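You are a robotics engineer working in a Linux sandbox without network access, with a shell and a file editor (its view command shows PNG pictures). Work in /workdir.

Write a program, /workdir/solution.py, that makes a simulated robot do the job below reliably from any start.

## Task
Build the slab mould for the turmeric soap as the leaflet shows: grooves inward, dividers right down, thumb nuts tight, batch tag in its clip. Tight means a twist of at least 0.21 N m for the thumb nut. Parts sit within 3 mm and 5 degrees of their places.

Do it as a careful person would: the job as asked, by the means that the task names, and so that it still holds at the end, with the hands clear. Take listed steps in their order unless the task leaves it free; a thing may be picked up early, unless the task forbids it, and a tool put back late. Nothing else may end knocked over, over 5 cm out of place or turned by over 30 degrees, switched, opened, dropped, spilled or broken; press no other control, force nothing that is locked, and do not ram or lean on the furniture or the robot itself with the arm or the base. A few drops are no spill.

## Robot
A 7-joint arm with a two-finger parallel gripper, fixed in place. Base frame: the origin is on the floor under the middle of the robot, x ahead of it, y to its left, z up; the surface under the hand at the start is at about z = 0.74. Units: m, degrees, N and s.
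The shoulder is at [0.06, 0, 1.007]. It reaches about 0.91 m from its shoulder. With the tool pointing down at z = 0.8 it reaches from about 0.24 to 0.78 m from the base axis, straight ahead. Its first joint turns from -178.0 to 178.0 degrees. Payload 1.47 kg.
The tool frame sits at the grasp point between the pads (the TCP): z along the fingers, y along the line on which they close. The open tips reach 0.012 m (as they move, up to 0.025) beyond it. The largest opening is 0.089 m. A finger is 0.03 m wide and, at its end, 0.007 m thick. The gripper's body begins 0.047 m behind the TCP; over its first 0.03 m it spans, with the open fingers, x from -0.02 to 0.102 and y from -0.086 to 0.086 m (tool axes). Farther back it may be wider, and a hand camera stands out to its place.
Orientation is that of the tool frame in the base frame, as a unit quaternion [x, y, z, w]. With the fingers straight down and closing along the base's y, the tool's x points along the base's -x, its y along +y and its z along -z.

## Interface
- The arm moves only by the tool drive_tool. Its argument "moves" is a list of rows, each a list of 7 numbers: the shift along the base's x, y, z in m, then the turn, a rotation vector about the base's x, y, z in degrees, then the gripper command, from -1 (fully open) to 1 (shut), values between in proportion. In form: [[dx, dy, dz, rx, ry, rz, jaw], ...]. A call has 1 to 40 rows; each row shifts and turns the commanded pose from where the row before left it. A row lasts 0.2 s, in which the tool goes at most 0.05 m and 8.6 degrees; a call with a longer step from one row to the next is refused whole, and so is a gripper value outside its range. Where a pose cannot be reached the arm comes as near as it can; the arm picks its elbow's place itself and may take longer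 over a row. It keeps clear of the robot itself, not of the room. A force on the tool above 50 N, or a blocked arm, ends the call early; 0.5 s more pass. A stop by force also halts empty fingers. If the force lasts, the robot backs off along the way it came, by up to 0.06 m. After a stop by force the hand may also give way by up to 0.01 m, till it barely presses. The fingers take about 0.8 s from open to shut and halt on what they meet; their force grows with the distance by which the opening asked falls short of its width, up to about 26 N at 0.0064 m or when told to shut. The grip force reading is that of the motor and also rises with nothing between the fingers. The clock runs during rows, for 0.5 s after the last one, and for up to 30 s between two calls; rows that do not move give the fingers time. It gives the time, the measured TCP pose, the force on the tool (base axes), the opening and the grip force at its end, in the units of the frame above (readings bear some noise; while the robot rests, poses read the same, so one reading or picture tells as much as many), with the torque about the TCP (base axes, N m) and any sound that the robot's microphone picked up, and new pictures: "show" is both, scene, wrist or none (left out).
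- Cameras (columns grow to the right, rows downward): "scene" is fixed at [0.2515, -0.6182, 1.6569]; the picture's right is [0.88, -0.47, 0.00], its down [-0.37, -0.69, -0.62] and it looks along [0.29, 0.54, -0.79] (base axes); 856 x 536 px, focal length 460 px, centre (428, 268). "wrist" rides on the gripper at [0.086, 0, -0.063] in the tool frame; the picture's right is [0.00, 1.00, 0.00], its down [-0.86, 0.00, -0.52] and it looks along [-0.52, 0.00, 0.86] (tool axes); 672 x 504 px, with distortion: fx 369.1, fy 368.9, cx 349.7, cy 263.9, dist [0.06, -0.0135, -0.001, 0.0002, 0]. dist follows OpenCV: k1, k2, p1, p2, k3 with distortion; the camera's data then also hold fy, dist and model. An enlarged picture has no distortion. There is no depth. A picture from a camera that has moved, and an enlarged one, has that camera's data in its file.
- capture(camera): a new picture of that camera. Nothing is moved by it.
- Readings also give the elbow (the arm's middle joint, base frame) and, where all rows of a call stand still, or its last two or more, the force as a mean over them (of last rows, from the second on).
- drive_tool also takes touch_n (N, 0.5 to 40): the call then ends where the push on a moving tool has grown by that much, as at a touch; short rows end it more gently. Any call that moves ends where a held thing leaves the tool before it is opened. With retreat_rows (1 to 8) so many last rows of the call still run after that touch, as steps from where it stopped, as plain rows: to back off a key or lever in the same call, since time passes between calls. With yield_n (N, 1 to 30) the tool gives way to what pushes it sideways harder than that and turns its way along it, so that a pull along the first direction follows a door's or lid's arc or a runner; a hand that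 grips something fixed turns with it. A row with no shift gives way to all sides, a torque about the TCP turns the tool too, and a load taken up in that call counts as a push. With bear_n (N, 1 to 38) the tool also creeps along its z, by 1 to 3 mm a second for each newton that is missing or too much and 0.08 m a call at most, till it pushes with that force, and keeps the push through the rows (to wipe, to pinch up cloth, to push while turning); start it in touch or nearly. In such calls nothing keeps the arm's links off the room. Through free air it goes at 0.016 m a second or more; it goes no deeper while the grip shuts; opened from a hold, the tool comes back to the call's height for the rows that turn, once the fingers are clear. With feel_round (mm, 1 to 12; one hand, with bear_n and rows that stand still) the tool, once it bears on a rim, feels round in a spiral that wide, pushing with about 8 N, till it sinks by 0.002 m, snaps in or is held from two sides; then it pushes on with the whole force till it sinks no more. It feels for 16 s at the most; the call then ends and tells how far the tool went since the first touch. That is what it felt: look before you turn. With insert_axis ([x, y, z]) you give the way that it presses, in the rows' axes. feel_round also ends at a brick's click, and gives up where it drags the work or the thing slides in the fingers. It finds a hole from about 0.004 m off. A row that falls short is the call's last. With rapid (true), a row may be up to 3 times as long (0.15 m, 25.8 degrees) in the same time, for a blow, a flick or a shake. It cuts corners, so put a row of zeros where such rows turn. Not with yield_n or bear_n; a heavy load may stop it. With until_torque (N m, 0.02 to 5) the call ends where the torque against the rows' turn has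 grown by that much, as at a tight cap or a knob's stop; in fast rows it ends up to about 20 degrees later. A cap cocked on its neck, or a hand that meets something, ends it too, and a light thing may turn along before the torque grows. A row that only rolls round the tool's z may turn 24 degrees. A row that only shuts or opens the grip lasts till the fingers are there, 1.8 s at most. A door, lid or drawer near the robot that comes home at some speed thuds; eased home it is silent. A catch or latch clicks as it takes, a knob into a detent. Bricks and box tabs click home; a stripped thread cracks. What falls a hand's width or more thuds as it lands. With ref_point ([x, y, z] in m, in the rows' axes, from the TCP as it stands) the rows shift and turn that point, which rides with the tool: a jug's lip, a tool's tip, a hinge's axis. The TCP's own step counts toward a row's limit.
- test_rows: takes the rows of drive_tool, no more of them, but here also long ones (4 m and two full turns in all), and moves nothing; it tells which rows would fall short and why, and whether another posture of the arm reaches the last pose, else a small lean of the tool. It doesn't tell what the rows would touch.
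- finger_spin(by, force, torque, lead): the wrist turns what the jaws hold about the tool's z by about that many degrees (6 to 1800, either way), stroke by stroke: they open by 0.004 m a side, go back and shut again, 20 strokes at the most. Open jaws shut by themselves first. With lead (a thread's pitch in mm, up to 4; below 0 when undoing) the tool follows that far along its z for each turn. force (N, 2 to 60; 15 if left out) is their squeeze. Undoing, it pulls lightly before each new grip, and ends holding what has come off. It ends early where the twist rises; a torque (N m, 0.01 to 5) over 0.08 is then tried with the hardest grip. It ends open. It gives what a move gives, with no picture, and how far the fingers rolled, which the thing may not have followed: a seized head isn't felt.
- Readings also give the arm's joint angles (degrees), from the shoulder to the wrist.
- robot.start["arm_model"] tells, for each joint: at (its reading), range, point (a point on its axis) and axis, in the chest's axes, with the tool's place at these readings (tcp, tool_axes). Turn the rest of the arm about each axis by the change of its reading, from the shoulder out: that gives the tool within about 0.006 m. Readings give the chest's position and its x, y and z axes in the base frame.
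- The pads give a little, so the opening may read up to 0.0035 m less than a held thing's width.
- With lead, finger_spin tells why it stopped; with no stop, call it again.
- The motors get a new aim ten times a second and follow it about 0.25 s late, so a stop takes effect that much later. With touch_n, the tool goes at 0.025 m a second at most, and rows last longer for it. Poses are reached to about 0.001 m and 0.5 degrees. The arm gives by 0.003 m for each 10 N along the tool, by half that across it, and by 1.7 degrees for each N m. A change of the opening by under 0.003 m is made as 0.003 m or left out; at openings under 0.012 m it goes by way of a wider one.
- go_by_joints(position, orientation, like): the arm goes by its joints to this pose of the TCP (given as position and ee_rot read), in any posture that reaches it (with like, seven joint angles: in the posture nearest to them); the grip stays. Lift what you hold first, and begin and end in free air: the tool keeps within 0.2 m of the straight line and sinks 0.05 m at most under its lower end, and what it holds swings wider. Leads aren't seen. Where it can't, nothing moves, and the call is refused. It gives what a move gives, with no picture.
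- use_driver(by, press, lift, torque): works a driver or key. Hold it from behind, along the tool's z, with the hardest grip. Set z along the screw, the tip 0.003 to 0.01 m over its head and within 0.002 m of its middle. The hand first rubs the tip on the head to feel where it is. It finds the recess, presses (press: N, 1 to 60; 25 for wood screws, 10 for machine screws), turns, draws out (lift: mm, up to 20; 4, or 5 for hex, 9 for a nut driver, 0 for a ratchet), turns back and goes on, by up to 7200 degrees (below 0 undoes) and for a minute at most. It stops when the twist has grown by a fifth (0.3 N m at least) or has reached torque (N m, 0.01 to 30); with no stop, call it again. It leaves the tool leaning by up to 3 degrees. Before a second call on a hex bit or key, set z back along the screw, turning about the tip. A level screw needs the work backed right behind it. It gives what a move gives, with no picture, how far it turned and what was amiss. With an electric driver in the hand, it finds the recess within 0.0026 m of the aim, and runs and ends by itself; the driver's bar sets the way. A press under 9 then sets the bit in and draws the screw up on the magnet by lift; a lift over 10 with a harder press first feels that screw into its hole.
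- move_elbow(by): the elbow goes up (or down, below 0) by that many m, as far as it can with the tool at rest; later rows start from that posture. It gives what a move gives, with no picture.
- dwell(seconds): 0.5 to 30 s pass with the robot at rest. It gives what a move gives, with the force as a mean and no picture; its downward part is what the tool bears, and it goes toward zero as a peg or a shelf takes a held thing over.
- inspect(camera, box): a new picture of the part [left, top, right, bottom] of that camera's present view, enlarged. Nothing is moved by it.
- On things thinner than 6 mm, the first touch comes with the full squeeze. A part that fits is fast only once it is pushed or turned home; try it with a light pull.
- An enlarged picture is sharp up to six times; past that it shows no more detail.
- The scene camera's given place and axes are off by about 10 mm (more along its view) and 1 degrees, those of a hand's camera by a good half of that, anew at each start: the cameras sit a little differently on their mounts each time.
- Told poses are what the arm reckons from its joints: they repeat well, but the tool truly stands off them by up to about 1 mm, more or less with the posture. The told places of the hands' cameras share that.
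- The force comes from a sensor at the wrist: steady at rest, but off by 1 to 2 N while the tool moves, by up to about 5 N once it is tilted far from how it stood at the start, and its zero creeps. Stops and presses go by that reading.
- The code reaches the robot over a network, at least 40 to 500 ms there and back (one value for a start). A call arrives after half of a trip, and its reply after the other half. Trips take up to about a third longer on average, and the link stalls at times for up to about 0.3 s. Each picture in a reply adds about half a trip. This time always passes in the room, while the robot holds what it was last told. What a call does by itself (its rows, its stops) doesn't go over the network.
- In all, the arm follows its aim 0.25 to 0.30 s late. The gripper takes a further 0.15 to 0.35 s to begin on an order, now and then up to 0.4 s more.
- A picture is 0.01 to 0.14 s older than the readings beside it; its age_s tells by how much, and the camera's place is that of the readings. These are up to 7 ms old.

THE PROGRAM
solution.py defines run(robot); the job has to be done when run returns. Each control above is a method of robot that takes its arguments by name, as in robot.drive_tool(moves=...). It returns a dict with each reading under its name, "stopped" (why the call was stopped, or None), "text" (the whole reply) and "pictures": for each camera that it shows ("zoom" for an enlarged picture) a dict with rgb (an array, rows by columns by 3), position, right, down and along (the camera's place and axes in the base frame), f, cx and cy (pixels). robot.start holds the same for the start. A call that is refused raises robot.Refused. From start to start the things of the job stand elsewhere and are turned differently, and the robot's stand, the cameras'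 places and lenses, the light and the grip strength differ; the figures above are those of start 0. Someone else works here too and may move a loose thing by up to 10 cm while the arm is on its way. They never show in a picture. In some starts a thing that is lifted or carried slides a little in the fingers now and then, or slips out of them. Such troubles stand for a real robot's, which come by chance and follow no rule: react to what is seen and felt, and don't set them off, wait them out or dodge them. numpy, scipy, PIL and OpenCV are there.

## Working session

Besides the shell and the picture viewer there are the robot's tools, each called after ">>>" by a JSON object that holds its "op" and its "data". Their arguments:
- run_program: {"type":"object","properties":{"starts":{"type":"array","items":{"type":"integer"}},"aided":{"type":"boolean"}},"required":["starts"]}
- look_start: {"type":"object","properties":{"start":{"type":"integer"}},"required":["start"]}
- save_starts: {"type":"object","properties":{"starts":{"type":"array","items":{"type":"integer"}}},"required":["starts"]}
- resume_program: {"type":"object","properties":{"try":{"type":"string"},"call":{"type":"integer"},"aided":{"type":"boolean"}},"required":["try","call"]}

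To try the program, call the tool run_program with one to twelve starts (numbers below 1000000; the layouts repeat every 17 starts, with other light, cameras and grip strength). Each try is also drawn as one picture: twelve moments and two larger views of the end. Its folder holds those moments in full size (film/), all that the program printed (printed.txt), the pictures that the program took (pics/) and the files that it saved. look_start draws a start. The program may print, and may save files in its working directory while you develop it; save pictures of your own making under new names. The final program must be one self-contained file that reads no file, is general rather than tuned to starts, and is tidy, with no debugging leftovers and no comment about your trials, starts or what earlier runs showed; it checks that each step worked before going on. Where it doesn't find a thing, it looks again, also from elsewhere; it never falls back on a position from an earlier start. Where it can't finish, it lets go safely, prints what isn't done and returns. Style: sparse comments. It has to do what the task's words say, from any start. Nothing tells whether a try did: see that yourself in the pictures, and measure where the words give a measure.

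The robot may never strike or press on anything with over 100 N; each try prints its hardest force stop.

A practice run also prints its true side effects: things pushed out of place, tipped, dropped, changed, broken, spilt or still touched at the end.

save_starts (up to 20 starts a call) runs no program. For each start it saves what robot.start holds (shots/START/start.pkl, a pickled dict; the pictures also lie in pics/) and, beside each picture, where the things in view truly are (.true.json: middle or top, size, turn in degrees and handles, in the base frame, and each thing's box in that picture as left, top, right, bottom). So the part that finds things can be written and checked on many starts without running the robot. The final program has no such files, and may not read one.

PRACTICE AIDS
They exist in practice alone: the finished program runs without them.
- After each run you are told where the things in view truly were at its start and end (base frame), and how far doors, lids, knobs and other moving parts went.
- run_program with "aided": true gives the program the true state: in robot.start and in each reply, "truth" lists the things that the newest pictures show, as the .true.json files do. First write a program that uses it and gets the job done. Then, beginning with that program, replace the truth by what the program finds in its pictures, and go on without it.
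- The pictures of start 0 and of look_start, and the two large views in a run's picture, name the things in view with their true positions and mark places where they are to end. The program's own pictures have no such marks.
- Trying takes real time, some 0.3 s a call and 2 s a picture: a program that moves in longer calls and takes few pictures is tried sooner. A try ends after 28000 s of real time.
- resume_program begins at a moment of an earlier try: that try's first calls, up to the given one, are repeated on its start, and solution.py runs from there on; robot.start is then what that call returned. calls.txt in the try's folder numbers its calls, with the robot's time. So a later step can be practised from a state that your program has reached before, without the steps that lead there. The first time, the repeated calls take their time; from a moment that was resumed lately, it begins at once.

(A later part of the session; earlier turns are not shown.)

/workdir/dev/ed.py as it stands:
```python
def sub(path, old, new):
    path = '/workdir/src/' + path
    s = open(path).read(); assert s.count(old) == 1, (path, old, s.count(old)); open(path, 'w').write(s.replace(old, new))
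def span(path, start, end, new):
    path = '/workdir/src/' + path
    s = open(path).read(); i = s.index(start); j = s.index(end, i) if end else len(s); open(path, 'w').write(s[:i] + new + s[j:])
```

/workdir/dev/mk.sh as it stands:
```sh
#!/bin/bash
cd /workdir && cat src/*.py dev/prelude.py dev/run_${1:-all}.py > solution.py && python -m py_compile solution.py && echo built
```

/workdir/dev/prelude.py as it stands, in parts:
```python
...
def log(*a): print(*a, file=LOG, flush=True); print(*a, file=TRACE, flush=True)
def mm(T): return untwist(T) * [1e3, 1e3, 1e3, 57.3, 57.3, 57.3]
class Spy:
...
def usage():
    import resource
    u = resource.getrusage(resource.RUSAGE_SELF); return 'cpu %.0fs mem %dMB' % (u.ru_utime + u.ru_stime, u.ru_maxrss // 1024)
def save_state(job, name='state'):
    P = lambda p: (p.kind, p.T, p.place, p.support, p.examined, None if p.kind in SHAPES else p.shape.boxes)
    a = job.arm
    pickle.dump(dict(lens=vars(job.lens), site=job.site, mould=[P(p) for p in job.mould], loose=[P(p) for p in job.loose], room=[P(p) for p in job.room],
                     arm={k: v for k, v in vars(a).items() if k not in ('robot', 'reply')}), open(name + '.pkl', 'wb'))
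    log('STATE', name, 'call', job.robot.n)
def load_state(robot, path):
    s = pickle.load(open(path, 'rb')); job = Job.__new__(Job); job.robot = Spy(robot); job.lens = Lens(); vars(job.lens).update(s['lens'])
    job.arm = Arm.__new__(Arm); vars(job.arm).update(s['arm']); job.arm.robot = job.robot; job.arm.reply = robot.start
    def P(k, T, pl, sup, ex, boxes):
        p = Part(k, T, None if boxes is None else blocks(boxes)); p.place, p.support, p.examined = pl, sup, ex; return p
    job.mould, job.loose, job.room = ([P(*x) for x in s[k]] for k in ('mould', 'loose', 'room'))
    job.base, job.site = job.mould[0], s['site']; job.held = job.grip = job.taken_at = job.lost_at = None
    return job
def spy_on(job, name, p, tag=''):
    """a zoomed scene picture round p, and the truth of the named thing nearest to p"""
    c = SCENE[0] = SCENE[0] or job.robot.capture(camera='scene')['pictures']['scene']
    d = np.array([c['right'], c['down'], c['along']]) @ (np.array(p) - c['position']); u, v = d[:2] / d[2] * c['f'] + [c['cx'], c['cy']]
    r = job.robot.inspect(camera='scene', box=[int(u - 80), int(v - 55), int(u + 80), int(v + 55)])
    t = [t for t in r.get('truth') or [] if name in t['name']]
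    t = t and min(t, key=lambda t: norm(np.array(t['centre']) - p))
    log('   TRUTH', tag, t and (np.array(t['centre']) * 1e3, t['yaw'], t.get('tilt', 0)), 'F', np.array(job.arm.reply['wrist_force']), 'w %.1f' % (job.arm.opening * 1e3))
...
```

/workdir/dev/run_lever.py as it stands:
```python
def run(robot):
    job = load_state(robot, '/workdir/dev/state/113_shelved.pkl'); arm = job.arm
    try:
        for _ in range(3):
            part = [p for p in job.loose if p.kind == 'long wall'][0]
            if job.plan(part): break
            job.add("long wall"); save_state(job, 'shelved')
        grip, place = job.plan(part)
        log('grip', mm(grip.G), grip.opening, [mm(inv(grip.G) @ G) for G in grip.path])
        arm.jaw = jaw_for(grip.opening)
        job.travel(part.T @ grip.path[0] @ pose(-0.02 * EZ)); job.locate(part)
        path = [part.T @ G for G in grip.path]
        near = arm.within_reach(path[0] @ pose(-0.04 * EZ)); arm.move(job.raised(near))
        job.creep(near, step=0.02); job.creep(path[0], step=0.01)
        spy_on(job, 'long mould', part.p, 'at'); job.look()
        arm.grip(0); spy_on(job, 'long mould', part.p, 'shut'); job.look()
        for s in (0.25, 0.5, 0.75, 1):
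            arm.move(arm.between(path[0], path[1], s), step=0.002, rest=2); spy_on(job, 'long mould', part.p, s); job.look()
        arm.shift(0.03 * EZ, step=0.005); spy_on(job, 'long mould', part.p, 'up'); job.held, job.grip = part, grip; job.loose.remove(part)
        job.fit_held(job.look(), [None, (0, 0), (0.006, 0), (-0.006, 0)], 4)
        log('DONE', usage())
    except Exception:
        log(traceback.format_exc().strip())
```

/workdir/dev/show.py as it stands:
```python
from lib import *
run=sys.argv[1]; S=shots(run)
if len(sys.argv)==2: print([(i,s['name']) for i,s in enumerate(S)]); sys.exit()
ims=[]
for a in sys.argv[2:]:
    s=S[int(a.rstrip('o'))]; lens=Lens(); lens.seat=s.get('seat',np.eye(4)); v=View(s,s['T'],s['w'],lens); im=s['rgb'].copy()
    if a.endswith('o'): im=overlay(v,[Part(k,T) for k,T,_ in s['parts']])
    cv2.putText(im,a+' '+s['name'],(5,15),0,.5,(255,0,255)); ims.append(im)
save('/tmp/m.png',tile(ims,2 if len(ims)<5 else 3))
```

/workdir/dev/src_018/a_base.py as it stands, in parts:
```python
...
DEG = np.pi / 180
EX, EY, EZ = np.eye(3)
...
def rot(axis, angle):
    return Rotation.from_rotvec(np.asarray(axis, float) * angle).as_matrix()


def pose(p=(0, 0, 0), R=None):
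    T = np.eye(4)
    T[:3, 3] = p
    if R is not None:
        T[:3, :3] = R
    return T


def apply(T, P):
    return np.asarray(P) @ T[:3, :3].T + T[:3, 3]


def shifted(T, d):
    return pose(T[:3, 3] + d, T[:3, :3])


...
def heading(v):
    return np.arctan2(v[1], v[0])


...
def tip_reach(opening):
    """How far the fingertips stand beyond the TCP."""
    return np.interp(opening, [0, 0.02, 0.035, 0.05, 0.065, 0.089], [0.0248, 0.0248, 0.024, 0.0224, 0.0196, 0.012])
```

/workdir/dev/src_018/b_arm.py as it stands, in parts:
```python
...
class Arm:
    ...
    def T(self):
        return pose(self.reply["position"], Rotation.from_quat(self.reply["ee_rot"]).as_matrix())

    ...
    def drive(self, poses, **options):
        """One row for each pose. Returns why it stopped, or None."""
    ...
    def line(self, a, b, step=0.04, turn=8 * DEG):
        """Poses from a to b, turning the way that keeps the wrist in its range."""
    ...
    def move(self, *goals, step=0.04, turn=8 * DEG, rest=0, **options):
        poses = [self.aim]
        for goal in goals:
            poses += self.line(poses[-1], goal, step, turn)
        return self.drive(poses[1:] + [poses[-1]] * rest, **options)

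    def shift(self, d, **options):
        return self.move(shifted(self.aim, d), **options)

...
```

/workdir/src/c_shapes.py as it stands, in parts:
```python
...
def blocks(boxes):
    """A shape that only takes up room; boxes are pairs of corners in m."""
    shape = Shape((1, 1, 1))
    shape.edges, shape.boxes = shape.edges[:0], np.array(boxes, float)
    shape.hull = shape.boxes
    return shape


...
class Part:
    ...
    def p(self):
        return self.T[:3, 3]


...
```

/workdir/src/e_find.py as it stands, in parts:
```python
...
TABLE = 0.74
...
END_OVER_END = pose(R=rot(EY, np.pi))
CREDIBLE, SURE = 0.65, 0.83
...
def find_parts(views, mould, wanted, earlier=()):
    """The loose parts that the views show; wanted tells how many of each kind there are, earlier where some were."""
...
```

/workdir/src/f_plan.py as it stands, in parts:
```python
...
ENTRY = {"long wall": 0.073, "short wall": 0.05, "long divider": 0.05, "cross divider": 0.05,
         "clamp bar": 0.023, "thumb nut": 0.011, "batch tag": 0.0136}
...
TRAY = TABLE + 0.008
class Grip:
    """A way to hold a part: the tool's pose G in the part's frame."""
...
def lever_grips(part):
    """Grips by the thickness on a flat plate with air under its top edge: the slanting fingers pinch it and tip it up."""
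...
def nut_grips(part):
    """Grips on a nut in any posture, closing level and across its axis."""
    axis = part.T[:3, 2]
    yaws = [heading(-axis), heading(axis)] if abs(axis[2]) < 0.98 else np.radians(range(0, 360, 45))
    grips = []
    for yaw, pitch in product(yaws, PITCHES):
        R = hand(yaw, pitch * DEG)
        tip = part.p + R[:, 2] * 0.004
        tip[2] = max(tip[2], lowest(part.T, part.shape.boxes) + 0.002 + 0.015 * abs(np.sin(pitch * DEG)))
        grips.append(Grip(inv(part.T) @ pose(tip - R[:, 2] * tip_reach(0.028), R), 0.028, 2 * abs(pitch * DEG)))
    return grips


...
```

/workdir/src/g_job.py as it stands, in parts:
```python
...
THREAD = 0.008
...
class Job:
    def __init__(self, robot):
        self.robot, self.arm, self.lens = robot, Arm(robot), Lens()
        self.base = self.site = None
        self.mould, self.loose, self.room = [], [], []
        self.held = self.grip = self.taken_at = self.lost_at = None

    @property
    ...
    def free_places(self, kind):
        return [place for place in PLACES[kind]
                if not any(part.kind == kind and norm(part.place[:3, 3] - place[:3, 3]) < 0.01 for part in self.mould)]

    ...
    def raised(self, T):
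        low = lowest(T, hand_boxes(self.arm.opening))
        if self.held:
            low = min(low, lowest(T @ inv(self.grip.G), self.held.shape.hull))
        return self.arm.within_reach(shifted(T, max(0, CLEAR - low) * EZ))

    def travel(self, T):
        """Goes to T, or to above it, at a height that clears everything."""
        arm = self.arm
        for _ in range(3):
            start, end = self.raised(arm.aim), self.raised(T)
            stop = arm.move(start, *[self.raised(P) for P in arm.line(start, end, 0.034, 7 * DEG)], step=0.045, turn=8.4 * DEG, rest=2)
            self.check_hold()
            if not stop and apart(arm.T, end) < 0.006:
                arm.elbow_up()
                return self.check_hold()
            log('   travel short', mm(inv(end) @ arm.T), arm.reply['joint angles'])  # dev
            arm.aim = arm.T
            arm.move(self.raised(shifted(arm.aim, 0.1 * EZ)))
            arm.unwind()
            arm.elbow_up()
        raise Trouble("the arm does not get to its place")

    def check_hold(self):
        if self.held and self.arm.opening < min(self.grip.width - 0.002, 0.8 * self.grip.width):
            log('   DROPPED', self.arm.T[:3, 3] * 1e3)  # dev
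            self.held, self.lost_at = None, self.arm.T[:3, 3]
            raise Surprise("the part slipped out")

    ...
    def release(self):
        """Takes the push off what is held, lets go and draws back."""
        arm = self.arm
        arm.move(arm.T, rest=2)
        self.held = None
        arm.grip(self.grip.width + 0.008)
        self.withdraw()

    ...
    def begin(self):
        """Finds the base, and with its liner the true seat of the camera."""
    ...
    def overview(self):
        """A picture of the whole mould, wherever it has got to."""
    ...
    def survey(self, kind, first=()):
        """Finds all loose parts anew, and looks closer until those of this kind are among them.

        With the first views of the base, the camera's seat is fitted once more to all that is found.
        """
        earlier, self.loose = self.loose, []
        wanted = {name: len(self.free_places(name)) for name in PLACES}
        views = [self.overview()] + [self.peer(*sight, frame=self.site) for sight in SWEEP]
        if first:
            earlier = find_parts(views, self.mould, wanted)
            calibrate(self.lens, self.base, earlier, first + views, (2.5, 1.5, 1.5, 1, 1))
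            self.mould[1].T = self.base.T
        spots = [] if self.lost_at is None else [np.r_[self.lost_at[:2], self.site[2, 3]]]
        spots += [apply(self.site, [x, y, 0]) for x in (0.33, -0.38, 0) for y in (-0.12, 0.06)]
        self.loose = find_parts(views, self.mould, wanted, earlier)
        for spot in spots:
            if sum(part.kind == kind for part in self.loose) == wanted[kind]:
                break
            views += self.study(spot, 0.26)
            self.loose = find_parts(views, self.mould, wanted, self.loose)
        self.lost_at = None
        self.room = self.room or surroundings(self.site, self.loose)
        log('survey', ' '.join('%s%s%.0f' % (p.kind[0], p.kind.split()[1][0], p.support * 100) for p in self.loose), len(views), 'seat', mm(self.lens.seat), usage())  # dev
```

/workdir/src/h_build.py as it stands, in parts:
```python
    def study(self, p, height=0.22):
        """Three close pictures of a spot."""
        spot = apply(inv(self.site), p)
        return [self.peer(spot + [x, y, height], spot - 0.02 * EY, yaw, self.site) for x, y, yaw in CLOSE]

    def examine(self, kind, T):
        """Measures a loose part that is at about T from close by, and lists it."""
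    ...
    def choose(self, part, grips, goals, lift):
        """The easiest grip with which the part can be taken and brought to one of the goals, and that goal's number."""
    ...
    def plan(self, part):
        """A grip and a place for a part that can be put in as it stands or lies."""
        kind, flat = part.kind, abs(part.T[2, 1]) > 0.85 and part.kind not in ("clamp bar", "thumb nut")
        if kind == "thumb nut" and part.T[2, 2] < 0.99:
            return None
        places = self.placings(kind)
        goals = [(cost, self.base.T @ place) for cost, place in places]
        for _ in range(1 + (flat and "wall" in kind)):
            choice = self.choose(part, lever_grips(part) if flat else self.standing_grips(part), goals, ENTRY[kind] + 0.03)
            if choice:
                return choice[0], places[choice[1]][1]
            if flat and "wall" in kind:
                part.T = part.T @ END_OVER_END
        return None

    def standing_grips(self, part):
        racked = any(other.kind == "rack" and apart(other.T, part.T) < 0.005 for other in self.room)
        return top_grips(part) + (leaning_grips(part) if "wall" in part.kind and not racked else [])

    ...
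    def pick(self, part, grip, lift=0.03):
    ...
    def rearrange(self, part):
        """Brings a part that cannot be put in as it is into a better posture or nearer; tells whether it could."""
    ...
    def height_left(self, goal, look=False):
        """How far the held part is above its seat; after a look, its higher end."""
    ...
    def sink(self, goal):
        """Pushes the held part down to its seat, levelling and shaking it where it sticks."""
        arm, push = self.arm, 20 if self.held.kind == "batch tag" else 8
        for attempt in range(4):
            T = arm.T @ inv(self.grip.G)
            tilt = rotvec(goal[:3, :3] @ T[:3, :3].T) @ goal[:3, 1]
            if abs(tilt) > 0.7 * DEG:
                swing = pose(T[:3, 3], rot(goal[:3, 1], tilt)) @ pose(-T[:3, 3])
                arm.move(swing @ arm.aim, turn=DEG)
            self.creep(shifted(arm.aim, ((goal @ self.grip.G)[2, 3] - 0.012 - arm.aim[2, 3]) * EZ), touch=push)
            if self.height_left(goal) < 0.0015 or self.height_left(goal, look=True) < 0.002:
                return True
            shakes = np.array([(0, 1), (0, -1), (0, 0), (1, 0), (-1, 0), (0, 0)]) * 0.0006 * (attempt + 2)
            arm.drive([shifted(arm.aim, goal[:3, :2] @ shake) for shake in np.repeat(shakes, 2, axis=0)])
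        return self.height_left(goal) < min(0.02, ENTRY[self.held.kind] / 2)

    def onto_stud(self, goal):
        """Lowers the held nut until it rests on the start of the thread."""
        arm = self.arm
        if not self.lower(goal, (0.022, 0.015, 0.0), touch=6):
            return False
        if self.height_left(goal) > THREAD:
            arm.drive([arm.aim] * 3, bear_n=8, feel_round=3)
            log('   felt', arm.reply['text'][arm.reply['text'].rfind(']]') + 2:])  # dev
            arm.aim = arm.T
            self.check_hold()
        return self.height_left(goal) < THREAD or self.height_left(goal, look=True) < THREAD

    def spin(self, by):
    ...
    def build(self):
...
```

```bash
cd /workdir && cat > /tmp/e.py <<'E'
import sys; sys.path.insert(0,'/workdir/dev')
from ed import *
sub('g_job.py','''        arm.move(arm.T, rest=2)
        self.held = None
''','''        arm.shift((arm.T[2, 3] - arm.aim[2, 3]) * EZ, rest=3)
        self.held = None
''')
sub('h_build.py','''        arm, push = self.arm, 20 if self.held.kind == "batch tag" else 8
''','''        arm = self.arm
        # A firm push would make the tag spring aslant as it is let go.
        push, step = (3, 0.001) if self.held.kind == "batch tag" else (8, 0.005)
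''')
sub('h_build.py','''- 0.012 - arm.aim[2, 3]) * EZ), touch=push)''','''- 0.012 - arm.aim[2, 3]) * EZ), push, step)''')
sub('h_build.py','''        return self.height_left(goal) < THREAD or self.height_left(goal, look=True) < THREAD
''','''        return any(0.002 < self.height_left(goal, look) < THREAD for look in (False, True))
''')
sub('f_plan.py','''        grips.append(Grip(inv(part.T) @ pose(tip - R[:, 2] * tip_reach(0.028), R), 0.028, 2 * abs(pitch * DEG)))
''','''        slant = np.arccos(np.clip(-R[:, 2] @ axis, -1, 1)) - max(0, np.arccos(axis[2]) - np.pi / 2)
        grips.append(Grip(inv(part.T) @ pose(tip - R[:, 2] * tip_reach(0.028), R), 0.028, 4 * (pitch * DEG) ** 2 + 6 * slant ** 2))
''')
E
python /tmp/e.py; cat > dev/run_nut.py <<'E'
def run(robot):
    job = Job(Spy(robot)); arm = job.arm
    try:
        job.survey("thumb nut", job.begin()); save_state(job, 'surveyed')
        for part in [p for p in job.loose if p.kind == 'thumb nut' and p.T[2, 2] < 0.98]:
            job.loose.remove(part); job.examine(part.kind, part.T); part = job.loose[-1]
            log('# rearrange', part.p * 1e3); log(job.rearrange(part), mm(job.grip.G)); spy_on(job, 'nut', job.loose[-1].p)
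        for k, yaw in enumerate((0, 180)):
            part = [p for p in job.loose if p.kind == 'thumb nut'][k]
            grip, place = job.plan(part); job.pick(part, grip)
            job.travel(shifted(arm.aim, 0.02 * EZ)); T = job.site @ pose([0.3 * (1 - k), -0.2 * (1 - k), 0.1], rot(EX, 0.7)) @ grip.G; job.travel(T)
            job.held = None; arm.grip(0.05); job.lost_at = arm.T[:3, 3]
            job.survey('thumb nut'); log([(p.p * 1e3, p.T[2, :3]) for p in job.loose if p.kind == 'thumb nut'])
            for _ in range(4):
                for part in [p for p in job.loose if p.kind == 'thumb nut' and p.T[2, 2] < 0.98][:1]:
                    if not part.examined: job.loose.remove(part); job.examine(part.kind, part.T); part = job.loose[-1]
                    log('# rearrange', part.p * 1e3, part.T[2, :3]); log(job.rearrange(part), mm(job.grip.G)); spy_on(job, 'nut', job.loose[-1].p)
        log('DONE', usage())
    except Exception:
        log(traceback.format_exc().strip())
E
dev/mk.sh nut
```

```text
built
```

>>> {"op": "run_program", "data": {"starts": [104,2], "aided": true}}

```text
start 104: the program ran to its end; ended at 147 s after 72 calls; force stops 0; side effects: none; picture: runs/024_start104/film.png
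truly, at the start (base frame, m): mould base middle [0.554, -0.002, 0.786], turned -87.0 degrees; short mould wall middle [0.606, -0.394, 0.773], turned 2.0 degrees; long divider middle [0.527, 0.357, 0.773], turned 1.0 degrees; clamp bar middle [0.529, 0.275, 0.754], turned -89.0 degrees; long mould wall middle [0.546, 0.522, 0.77], turned -21.0 degrees; long mould wall middle [0.39, 0.22, 0.773], turned -90.0 degrees; long divider middle [0.528, 0.319, 0.773], turned 1.0 degrees; clamp bar middle [0.53, 0.227, 0.754], turned -89.0 degrees; short mould wall middle [0.608, -0.44, 0.773], turned 2.0 degrees; cross divider middle [0.601, -0.227, 0.773], turned 2.0 degrees; cross divider middle [0.602, -0.268, 0.773], turned 2.0 degrees; cross divider middle [0.604, -0.309, 0.773], turned 2.0 degrees; batch tag middle [0.443, -0.446, 0.789], turned 2.0 degrees; cross divider middle [0.605, -0.35, 0.773], turned 2.0 degrees; thumb nut middle [0.466, -0.232, 0.756], turned -88.0 degrees; thumb nut middle [0.371, -0.262, 0.751], turned 113.0 degrees
truly, at the end (base frame, m): mould base middle [0.554, -0.002, 0.786], turned -87.0 degrees; short mould wall middle [0.606, -0.394, 0.773], turned 2.0 degrees; long divider middle [0.527, 0.357, 0.773], turned 1.0 degrees; clamp bar middle [0.529, 0.275, 0.754], turned -89.0 degrees; long mould wall middle [0.546, 0.522, 0.77], turned -21.0 degrees; long mould wall middle [0.39, 0.22, 0.773], turned -90.0 degrees; long divider middle [0.528, 0.319, 0.773], turned 1.0 degrees; clamp bar middle [0.53, 0.227, 0.754], turned -89.0 degrees; short mould wall middle [0.608, -0.44, 0.773], turned 2.0 degrees; cross divider middle [0.601, -0.227, 0.773], turned 2.0 degrees; cross divider middle [0.602, -0.268, 0.773], turned 2.0 degrees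; cross divider middle [0.604, -0.309, 0.773], turned 2.0 degrees; batch tag middle [0.443, -0.446, 0.789], turned 2.0 degrees; cross divider middle [0.605, -0.35, 0.773], turned 2.0 degrees; thumb nut middle [0.466, -0.232, 0.756], turned -88.0 degrees; thumb nut middle [0.371, -0.262, 0.751], turned 113.0 degrees

start 2: the program ran to its end; ended at 154 s after 74 calls; force stops 0; side effects: none; picture: runs/024_start2/film.png
truly, at the start (base frame, m): mould base middle [0.554, -0.002, 0.786], turned -87.0 degrees; short mould wall middle [0.606, -0.394, 0.773], turned 2.0 degrees; long divider middle [0.527, 0.357, 0.773], turned 1.0 degrees; clamp bar middle [0.529, 0.275, 0.754], turned -89.0 degrees; long mould wall middle [0.546, 0.522, 0.77], turned -21.0 degrees; long mould wall middle [0.39, 0.22, 0.773], turned -90.0 degrees; long divider middle [0.528, 0.319, 0.773], turned 1.0 degrees; clamp bar middle [0.53, 0.227, 0.754], turned -89.0 degrees; short mould wall middle [0.608, -0.44, 0.773], turned 2.0 degrees; cross divider middle [0.601, -0.227, 0.773], turned 2.0 degrees; cross divider middle [0.602, -0.268, 0.773], turned 2.0 degrees; cross divider middle [0.604, -0.309, 0.773], turned 2.0 degrees; batch tag middle [0.443, -0.446, 0.789], turned 2.0 degrees; cross divider middle [0.605, -0.35, 0.773], turned 2.0 degrees; thumb nut middle [0.466, -0.232, 0.756], turned -88.0 degrees; thumb nut middle [0.371, -0.262, 0.751], turned 113.0 degrees
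truly, at the end (base frame, m): mould base middle [0.554, -0.002, 0.786], turned -87.0 degrees; short mould wall middle [0.606, -0.394, 0.773], turned 2.0 degrees; long divider middle [0.527, 0.357, 0.773], turned 1.0 degrees; clamp bar middle [0.529, 0.275, 0.754], turned -89.0 degrees; long mould wall middle [0.546, 0.522, 0.77], turned -21.0 degrees; long mould wall middle [0.39, 0.22, 0.773], turned -90.0 degrees; long divider middle [0.528, 0.319, 0.773], turned 1.0 degrees; clamp bar middle [0.53, 0.227, 0.754], turned -89.0 degrees; short mould wall middle [0.608, -0.44, 0.773], turned 2.0 degrees; cross divider middle [0.601, -0.227, 0.773], turned 2.0 degrees; cross divider middle [0.602, -0.268, 0.773], turned 2.0 degrees; cross divider middle [0.604, -0.309, 0.773], turned 2.0 degrees; batch tag middle [0.443, -0.446, 0.789], turned 2.0 degrees; cross divider middle [0.605, -0.35, 0.773], turned 2.0 degrees; thumb nut middle [0.466, -0.232, 0.756], turned -88.0 degrees; thumb nut middle [0.371, -0.262, 0.751], turned 113.0 degrees
```

```bash
cd /workdir && for s in 104 2; do grep -v "^   \[" runs/024_start$s/log.txt | sed 's/array//g' | cut -c1-170; done
```

```text
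cal 0.93 seat [-2.4 -2.5  7.2 -0.1 -0.1 -0.1] base [-2.   0.5  0.6  0.1 -0.   0.6]
   mould 0.98 132 [ 0.1  0.1  0.1  0.   0.  -0. ]
survey lw96 lw96 sw95 cd94 tn94 cd94 cd94 cb94 sw93 tn93 bt93 ld93 cd92 cb92 ld92 tn85 tn85 10 seat [-2.4 -2.9  6.9 -0.2 -0.1 -0.1] cpu 41s mem 189MB
STATE surveyed call 63
   examined 0.89 [-0.1  0.8  0.3  1.2 -1.1  2. ] [-26.7  72.1  63.9]
# rearrange [ 371.2 -262.5  752.1]
Traceback (most recent call last):
  File "solution.py", line 1890, in run
    log('# rearrange', part.p * 1e3); log(job.rearrange(part), mm(job.grip.G)); spy_on(job, 'nut', job.loose[-1].p)
                                                                  ^^^^^^^^^^
AttributeError: 'NoneType' object has no attribute 'G'
cal 0.93 seat [-3.4  4.6  8.5  0.1 -0.5 -0.2] base [-7.3 -3.1  0.6 -0.1 -0.   0.7]
   mould 0.99 128 [ 0.1 -0.1  0.   0.   0.   0. ]
survey cd95 cd95 lw95 cd94 sw94 bt94 lw94 sw94 cd93 tn93 cb92 cb92 tn92 ld91 ld91 tn87 tn84 10 seat [-3.4  4.7  8.5  0.1 -0.5  0. ] cpu 47s mem 188MB
STATE surveyed call 65
   examined 0.89 [ 0.2  0.3 -0.2  0.9 -1.3  0.7] [-26.7  72.7  63.3]
# rearrange [ 371.  -262.8  751.5]
Traceback (most recent call last):
  File "solution.py", line 1890, in run
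    log('# rearrange', part.p * 1e3); log(job.rearrange(part), mm(job.grip.G)); spy_on(job, 'nut', job.loose[-1].p)
                                                                  ^^^^^^^^^^
AttributeError: 'NoneType' object has no attribute 'G'
```

```bash
cd /workdir && cp runs/024_start104/surveyed.pkl dev/state/104_surveyed.pkl && python - <<'E'
s=open('/workdir/dev/run_nut.py').read()
s=s.replace("job = Job(Spy(robot)); arm","job = load_state(robot, '/workdir/dev/state/104_surveyed.pkl'); arm").replace('''        job.survey("thumb nut", job.begin()); save_state(job, 'surveyed')\n''','''        for x, y in ((0.3, -0.03), (0.38, -0.04)):
            job.room.append(Part('rack', job.site @ pose([-0.1 + 1.0 * (x - 0.25), 0.0, 0.0]), blocks([[(-.001, -.001, -.03), (0, 0, -.029)], [(.001, 0, -.03), (.002, .001, -.029)]])))
        global TRAY; TRAY = 0.7605
''')
open('/workdir/dev/run_nut.py','w').write(s)
E
dev/mk.sh nut
```

```text
built
```

>>> {"op": "resume_program", "data": {"try": "024_start104", "call": 63, "aided": true}}

```text
start 104: the program ran to its end; ended at 340 s after 131 calls; force stops 0; side effects: none; picture: runs/025_start104/film.png
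truly, at the start (base frame, m): mould base middle [0.554, -0.002, 0.786], turned -87.0 degrees; short mould wall middle [0.606, -0.394, 0.773], turned 2.0 degrees; long divider middle [0.527, 0.357, 0.773], turned 1.0 degrees; clamp bar middle [0.529, 0.275, 0.754], turned -89.0 degrees; long mould wall middle [0.546, 0.522, 0.77], turned -21.0 degrees; long mould wall middle [0.39, 0.22, 0.773], turned -90.0 degrees; long divider middle [0.528, 0.319, 0.773], turned 1.0 degrees; clamp bar middle [0.53, 0.227, 0.754], turned -89.0 degrees; short mould wall middle [0.608, -0.44, 0.773], turned 2.0 degrees; cross divider middle [0.601, -0.227, 0.773], turned 2.0 degrees; cross divider middle [0.602, -0.268, 0.773], turned 2.0 degrees; cross divider middle [0.604, -0.309, 0.773], turned 2.0 degrees; batch tag middle [0.443, -0.446, 0.789], turned 2.0 degrees; cross divider middle [0.605, -0.35, 0.773], turned 2.0 degrees; thumb nut middle [0.466, -0.232, 0.756], turned -88.0 degrees; thumb nut middle [0.371, -0.262, 0.751], turned 113.0 degrees
truly, at the end (base frame, m): mould base middle [0.554, -0.002, 0.786], turned -87.0 degrees; short mould wall middle [0.606, -0.394, 0.773], turned 2.0 degrees; long divider middle [0.527, 0.357, 0.773], turned 1.0 degrees; clamp bar middle [0.529, 0.275, 0.754], turned -89.0 degrees; long mould wall middle [0.546, 0.522, 0.77], turned -21.0 degrees; long mould wall middle [0.39, 0.22, 0.773], turned -90.0 degrees; long divider middle [0.528, 0.319, 0.773], turned 1.0 degrees; clamp bar middle [0.53, 0.227, 0.754], turned -89.0 degrees; short mould wall middle [0.608, -0.44, 0.773], turned 2.0 degrees; cross divider middle [0.601, -0.227, 0.773], turned 2.0 degrees; cross divider middle [0.602, -0.268, 0.773], turned 2.0 degrees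; cross divider middle [0.604, -0.309, 0.773], turned 2.0 degrees; batch tag middle [0.443, -0.446, 0.789], turned 2.0 degrees; cross divider middle [0.605, -0.35, 0.773], turned 2.0 degrees; thumb nut middle [0.466, -0.232, 0.756], turned -88.0 degrees; thumb nut middle [0.55, 0.048, 0.768], turned 120.0 degrees
```

```bash
cd /workdir && grep -v "^   \[" runs/025_start104/log.txt | sed 's/array//g' | cut -c1-200; python dev/show.py 025_start104 3o 4o 6o 11o 12o 14o
```

```text
   examined 0.88 [ 0.   1.   0.3  0.8 -0.1  0.9] [-29.2  71.1  63.9]
# rearrange [ 371.2 -262.6  752.2]
   locate 0.89 90 [-0.1 -0.1  0.1 -0.   0.1  0.1]
   gripped 25.9 short 0.0
   in hand [85.3] 0.85 [ 0.  -0.1  0.4 -0.  -0.  -0.3]
      stop: stopped in row 11: the force on the tool changed by as much as was asked; the commanded po
   examined 0.90 [ 0.6 -1.1 -0.1 -0.2  4.1  0.5] [-7.2 -0.4 99.7]
True [ -2.9   7.3  20.6  93.1 139.6 -12.1]
   TRUTH  (([550.,  48., 768.]), 120.0, 0) F [ 0.2 -0.2 -0.1] w 6.3
   examined 0.87 [-0.4  1.5  0.2 -0.5  0.7 -2.1] [-32.4  78.1  53.5]
# rearrange [ 379.3 -423.5  753. ]
   locate 0.91 91 [ 0.2 -0.1  0.1  0.2 -0.5 -0.3]
   gripped 25.9 short 0.0
   in hand [81.7] 0.82 [ 0.5  0.1 -0.   0.   0.1 -0.9]
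      stop: stopped in row 11: the force on the tool changed by as much as was asked; the commanded po
   examined 0.92 [-0.3 -0.6 -0.3  1.1 -1.7  0.2] [ 3.   2.  99.9]
True [ -3.2   7.8  21.4  93.3 141.3 -11.5]
   TRUTH  (([550.,  48., 768.]), 120.0, 0) F [ 0.3 -0.2 -0.1] w 6.3
   locate 0.93 81 [-0.1  0.  -0.   0.  -0.  -0.1]
   gripped 28.1 short 0.0
   in hand [85.5] 0.85 [ 1.  -0.2 -0.5 -0.   0.2  0.1]
   mould 0.99 125 [ 0.1  0.   0.2  0.   0.  -0.1]
survey lw95 sw95 lw95 cd94 cd94 cd94 tn94 cd93 sw93 tn92 cb91 bt91 ld91 ld91 cb91 tn88 tn78 10 seat [-2.4 -2.9  6.9 -0.2 -0.1 -0.1] cpu 9s mem 184MB
[(([ 466.1, -231.8,  756.8]), ([-0., -0.,  1.])), (([555.2, -31.3, 769.4]), ([0.1, 0.1, 1. ])), (([550.9,  48.2, 768.9]), ([-0.1,  0. ,  1. ])), (([754. , 203.5, 753.2]), ([-0. ,  1. ,  0.1]))]
   examined 0.52 [ 0.4  1.2 -0.6 -1.1 18.2  4.1] [ 0.4 99.8  6.3]
Traceback (most recent call last):
  File "solution.py", line 1901, in run
    if not part.examined: job.loose.remove(part); job.examine(part.kind, part.T); part = job.loose[-1]
                                                  ~~~~~~~~~~~^^^^^^^^^^^^^^^^^^^
  File "solution.py", line 1316, in examine
    raise Surprise(f"the {kind} is not where it was thought to be")
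<run_path>.Surprise: the thumb nut is not where it was thought to be
```

View /tmp/m.png

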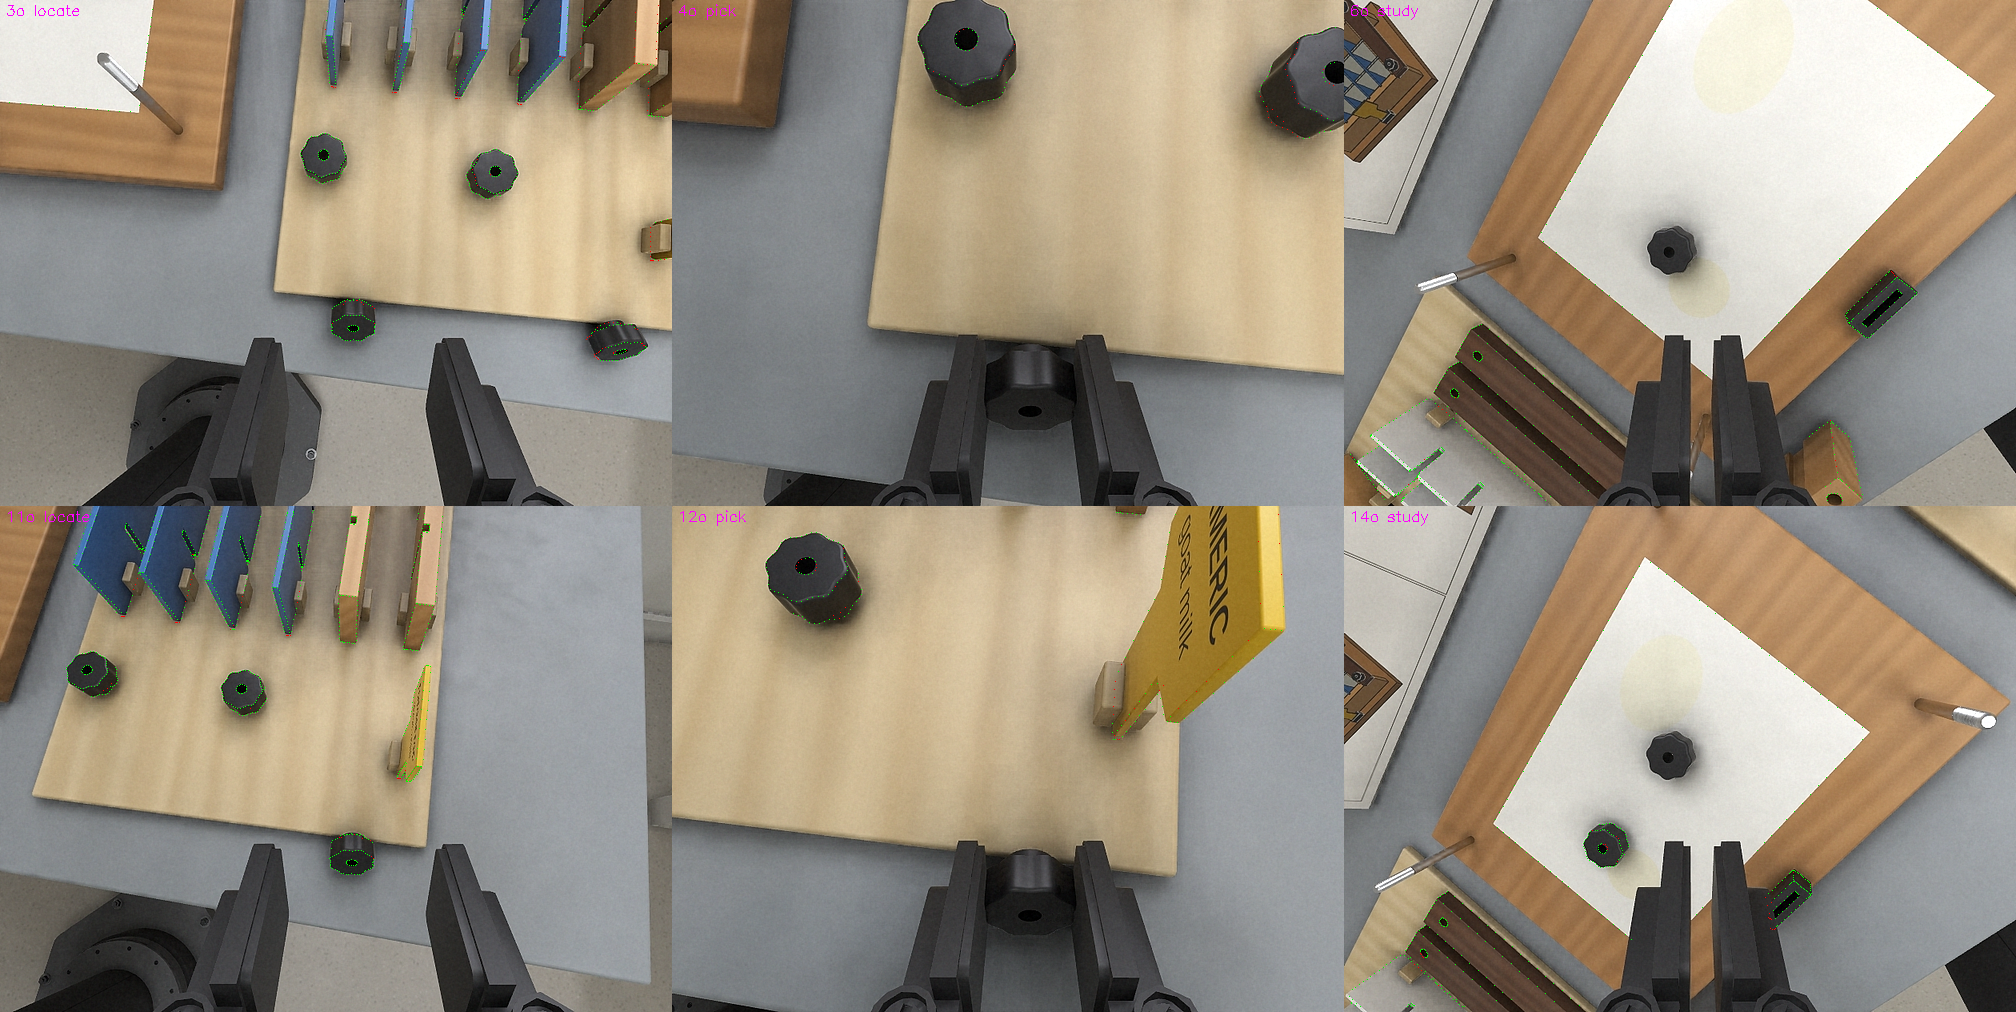

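```bash
cd /workdir && grep "^   \[" runs/025_start104/log.txt | tr -d '\n'; python dev/show.py 025_start104 19 20 25 26 27 28 29 30 31
```

```text
   [0 study 106s]   [1 study 112s]   [2 study 116s]   [3 locate 120s]   [4 pick 130s]   [5 study 156s]   [6 study 162s]   [7 study 167s]   [8 study 176s]   [9 study 182s]   [10 study 187s]   [11 locate 190s]   [12 pick 201s]   [13 study 226s]   [14 study 232s]   [15 study 237s]   [16 locate 242s]   [17 pick 251s]   [18 overview 269s]   [19 survey 272s]   [20 survey 278s]   [21 survey 284s]   [22 survey 288s]   [23 survey 292s]   [24 survey 302s]   [25 survey 307s]   [26 survey 311s]   [27 survey 315s]   [28 study 329s]   [29 study 335s]   [30 study 339s]Traceback (most recent call last):
  File "/workdir/dev/show.py", line 6, in <module>
    s=S[int(a.rstrip('o'))]; lens=Lens(); lens.seat=s.get('seat',np.eye(4)); v=View(s,s['T'],s['w'],lens); im=s['rgb'].copy()
      ~^^^^^^^^^^^^^^^^^^^^
IndexError: list index out of range
```

View /tmp/m.png

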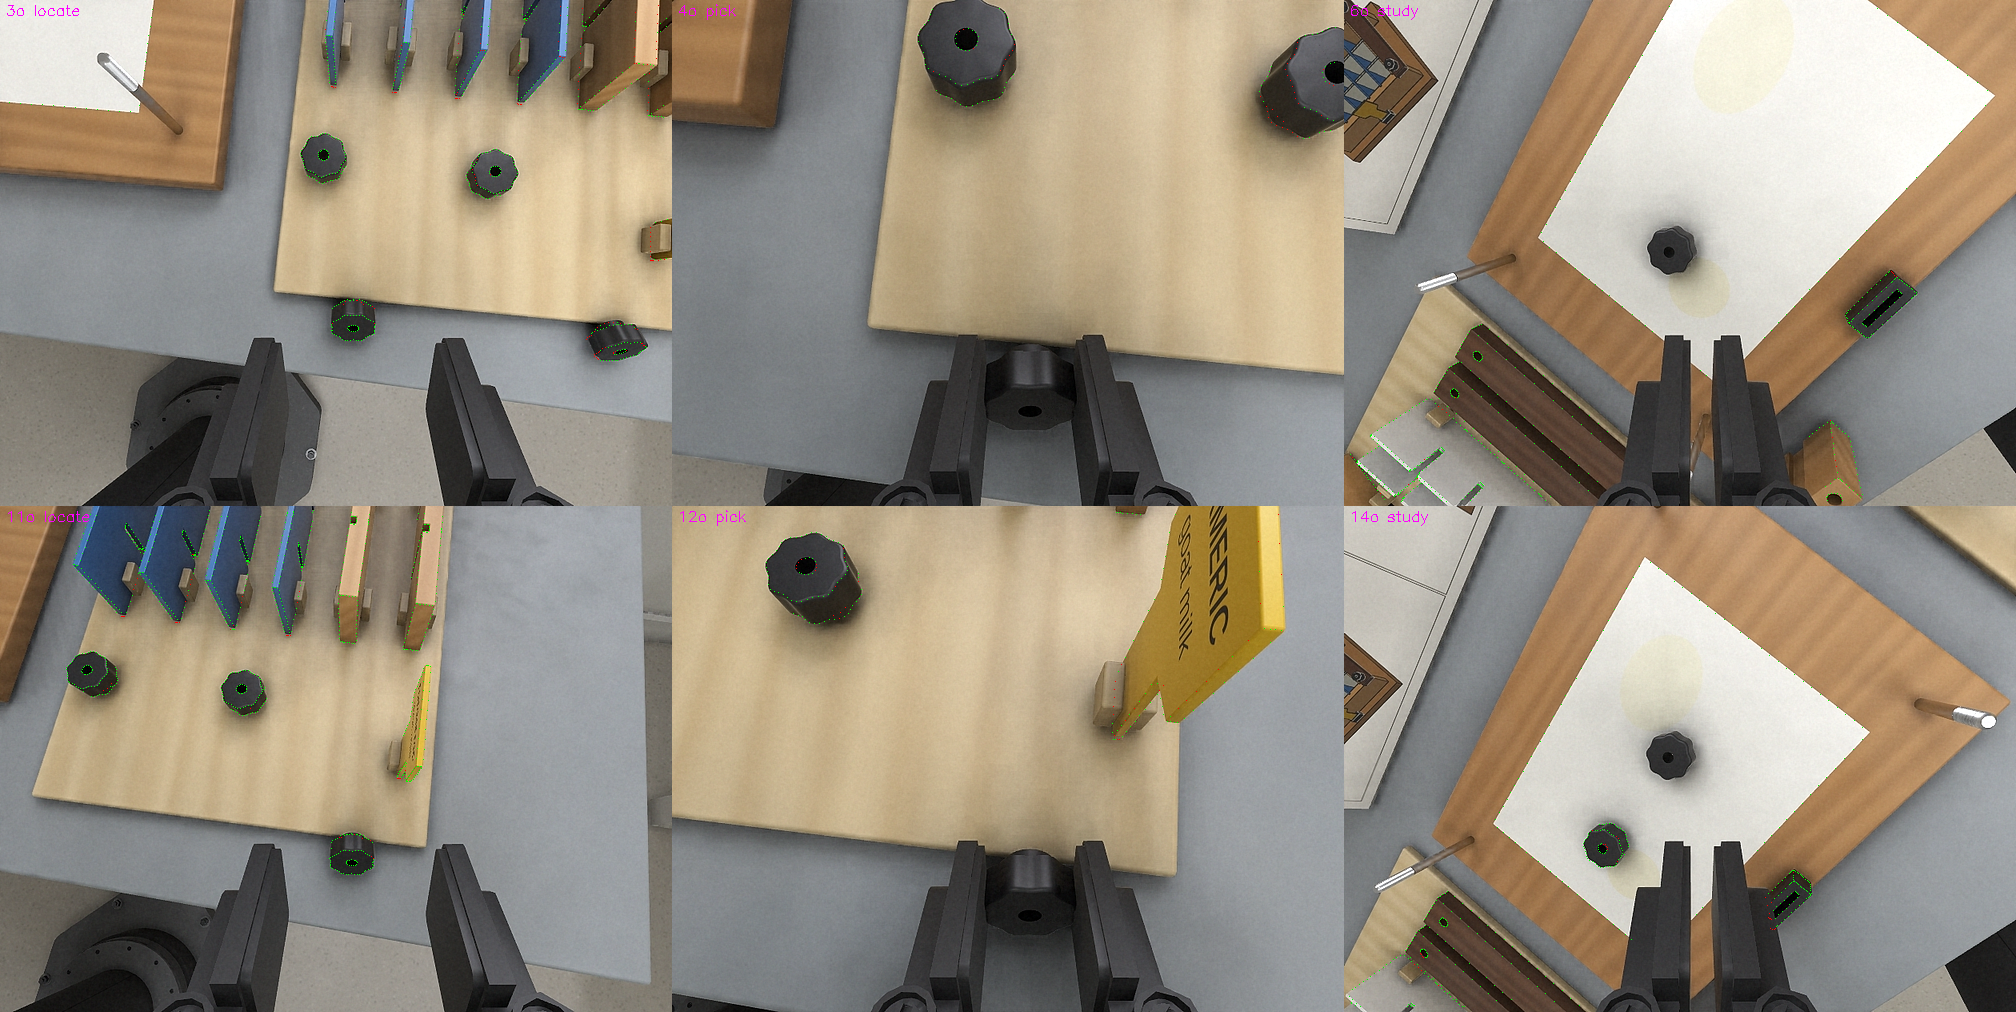

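```bash
cd /workdir && sed -i 's/^save(\(.*\))$/save(\1)/' dev/show.py && cat dev/show.py | tail -3; python dev/show.py 025_start104 24 25 26 27 28 30 && python -c "
import cv2; im=cv2.imread('/tmp/m.png'); cv2.imwrite('/tmp/m.png',cv2.resize(im,None,fx=.7,fy=.7,interpolation=cv2.INTER_AREA))"
```

```text
    if a.endswith('o'): im=overlay(v,[Part(k,T) for k,T,_ in s['parts']])
    cv2.putText(im,a+' '+s['name'],(5,15),0,.5,(255,0,255)); ims.append(im)
save('/tmp/m.png',tile(ims,2 if len(ims)<5 else 3))
```

View /tmp/m.png

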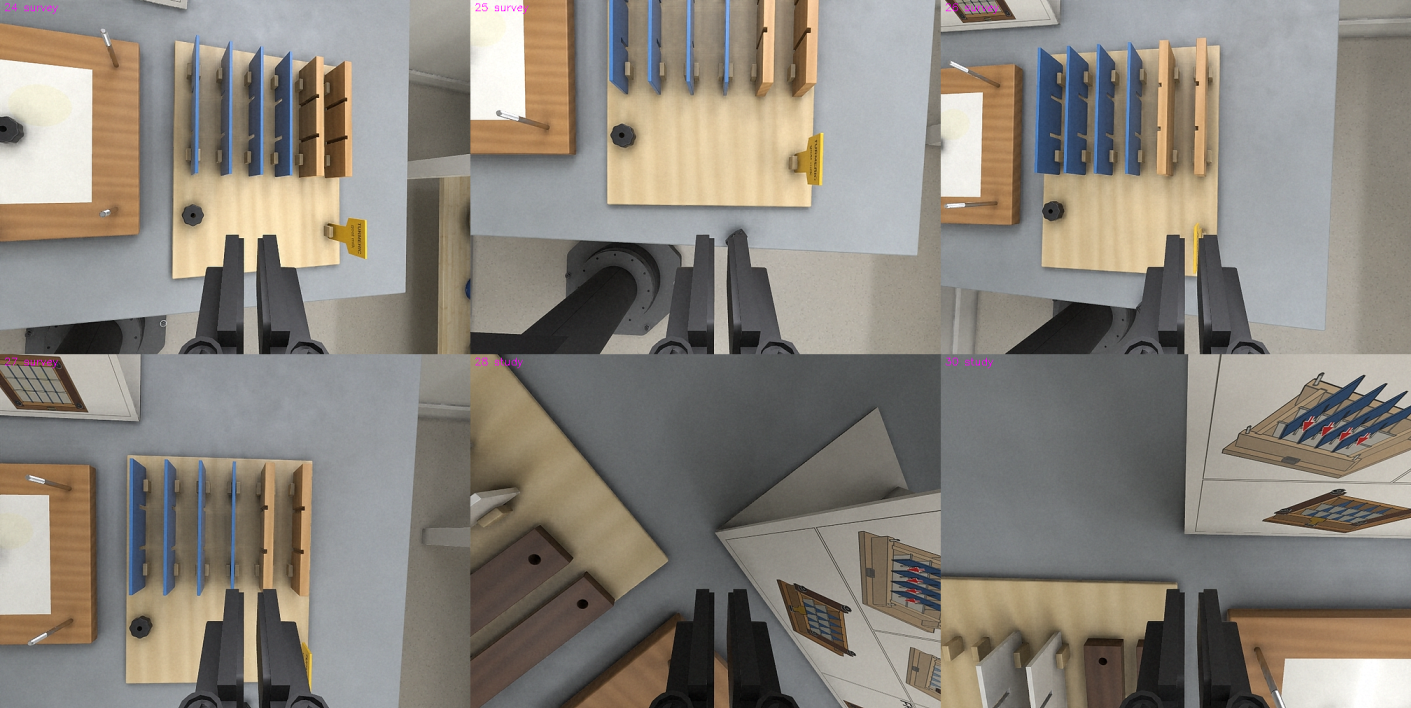

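```bash
cd /workdir && cat > /tmp/e.py <<'E'
import sys; sys.path.insert(0,'/workdir/dev')
from ed import *
span('g_job.py','        spots = [] if self.lost_at is None','        self.lost_at = None\n        self.room','''        spots = [apply(self.site, [x, y, 0]) for x in (0.33, -0.38, 0) for y in (-0.12, 0.06)]
        studied = []
        for _ in range(12):
            earlier = self.loose = find_parts(views, self.mould, wanted, earlier)
            own = [part for part in self.loose if part.kind == kind]
            doubts = [part.p for part in own if part.support < SURE]
            if len(own) < wanted[kind]:
                doubts += [np.r_[self.lost_at[:2], TABLE + 0.02]] * (self.lost_at is not None) + spots
            doubts = [p for p in doubts if all(norm((p - other)[:2]) > 0.05 for other in studied)]
            if not doubts:
                break
            studied.append(doubts[0])
            views += self.study(doubts[0], 0.25)
'''.replace("[np.r_[self.lost_at[:2], TABLE + 0.02]] * (self.lost_at is not None) + spots","spots").replace("        studied = []\n","        if self.lost_at is not None:\n            spots.insert(0, np.r_[self.lost_at[:2], self.site[2, 3]])\n        studied = []\n"))
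sub('e_find.py','''        part.T = part.T @ END_OVER_END
    return part
''','''        part.T = part.T @ END_OVER_END
    if kind == "thumb nut" and part.T[2, 2] > 0.985:
        part.T = pose(part.p, rot(EZ, heading(part.T[:3, 0])))
    return part
''')
sub('h_build.py','''            choice = self.choose(part, lever_grips(part) if flat else self.standing_grips(part), goals, ENTRY[kind] + 0.03)
''','''            grips = (lever_grips(part) if leaning else []) + (self.standing_grips(part) if abs(part.T[2, 1]) < 0.85 else [])
            choice = self.choose(part, grips, goals, ENTRY[kind] + 0.03)
''')
sub('h_build.py','''        kind, flat = part.kind, abs(part.T[2, 1]) > 0.85 and part.kind not in ("clamp bar", "thumb nut")
''','''        kind, leaning = part.kind, abs(part.T[2, 1]) > 0.3 and part.kind not in ("clamp bar", "thumb nut")
''')
sub('h_build.py','''1 + (flat and "wall" in kind)''','''1 + (leaning and "wall" in kind)''')
sub('h_build.py','''            if flat and "wall" in kind:''','''            if leaning and "wall" in kind:''')
E
python /tmp/e.py; cat >> dev/prelude.py <<'E'
def force_drops(job, which, rng):
    """dev only: opens the fingers part way into the carries whose numbers are listed"""
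    travel, pick, n = job.travel, job.pick, [0, False]
    def my_pick(part, grip, lift=0.03):
        pick(part, grip, lift)
        key = (part.kind, len(job.free_places(part.kind)))
        n[1] = lift > 0 and key in which and part.T[2, 2] > 0.9
        if n[1]: which.remove(key)
    def my_travel(T):
        if job.held and n[1]:
            n[1] = False; arm = job.arm
            start, end = job.raised(arm.aim), job.raised(T)
            poses = [arm.aim]
            for goal in [start] + [job.raised(P) for P in arm.line(start, end, 0.034, 7 * DEG)]: poses += arm.line(poses[-1], goal, 0.045, 8.4 * DEG)
            k = int(rng.integers(2, 7)); arm.drive(poses[1:k + 1]); arm.grip(job.grip.width + 0.01); arm.grip(0); log('# forced drop', job.held.kind, k); job.check_hold()
        travel(T)
    job.travel, job.pick = my_travel, my_pick
E
cat > dev/run_drop.py <<'E'
def run(robot):
    job = Job(Spy(robot)); rng = np.random.default_rng(int(abs(robot.start['position'][0]) * 1e4 + robot.start['pictures']['wrist']['rgb'].sum()))
    global LIMIT; LIMIT = 1900
    force_drops(job, [('long wall', int(rng.integers(1, 3))), ('short wall', int(rng.integers(1, 3))), ('long divider', int(rng.integers(1, 3))), ('cross divider', int(rng.integers(2, 5)))], rng)
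    add = job.add
    def my_add(kind):
        if kind == 'clamp bar': raise SystemExit
        save_state(job, 's%d' % job.robot.n); add(kind)
    job.add = my_add
    try:
        job.build()
    except SystemExit:
        job.overview(); log('DONE %.0fs' % job.arm.reply['time_s'], usage())
    except Exception:
        log(traceback.format_exc().strip())
E
dev/mk.sh drop
```

```text
built
```

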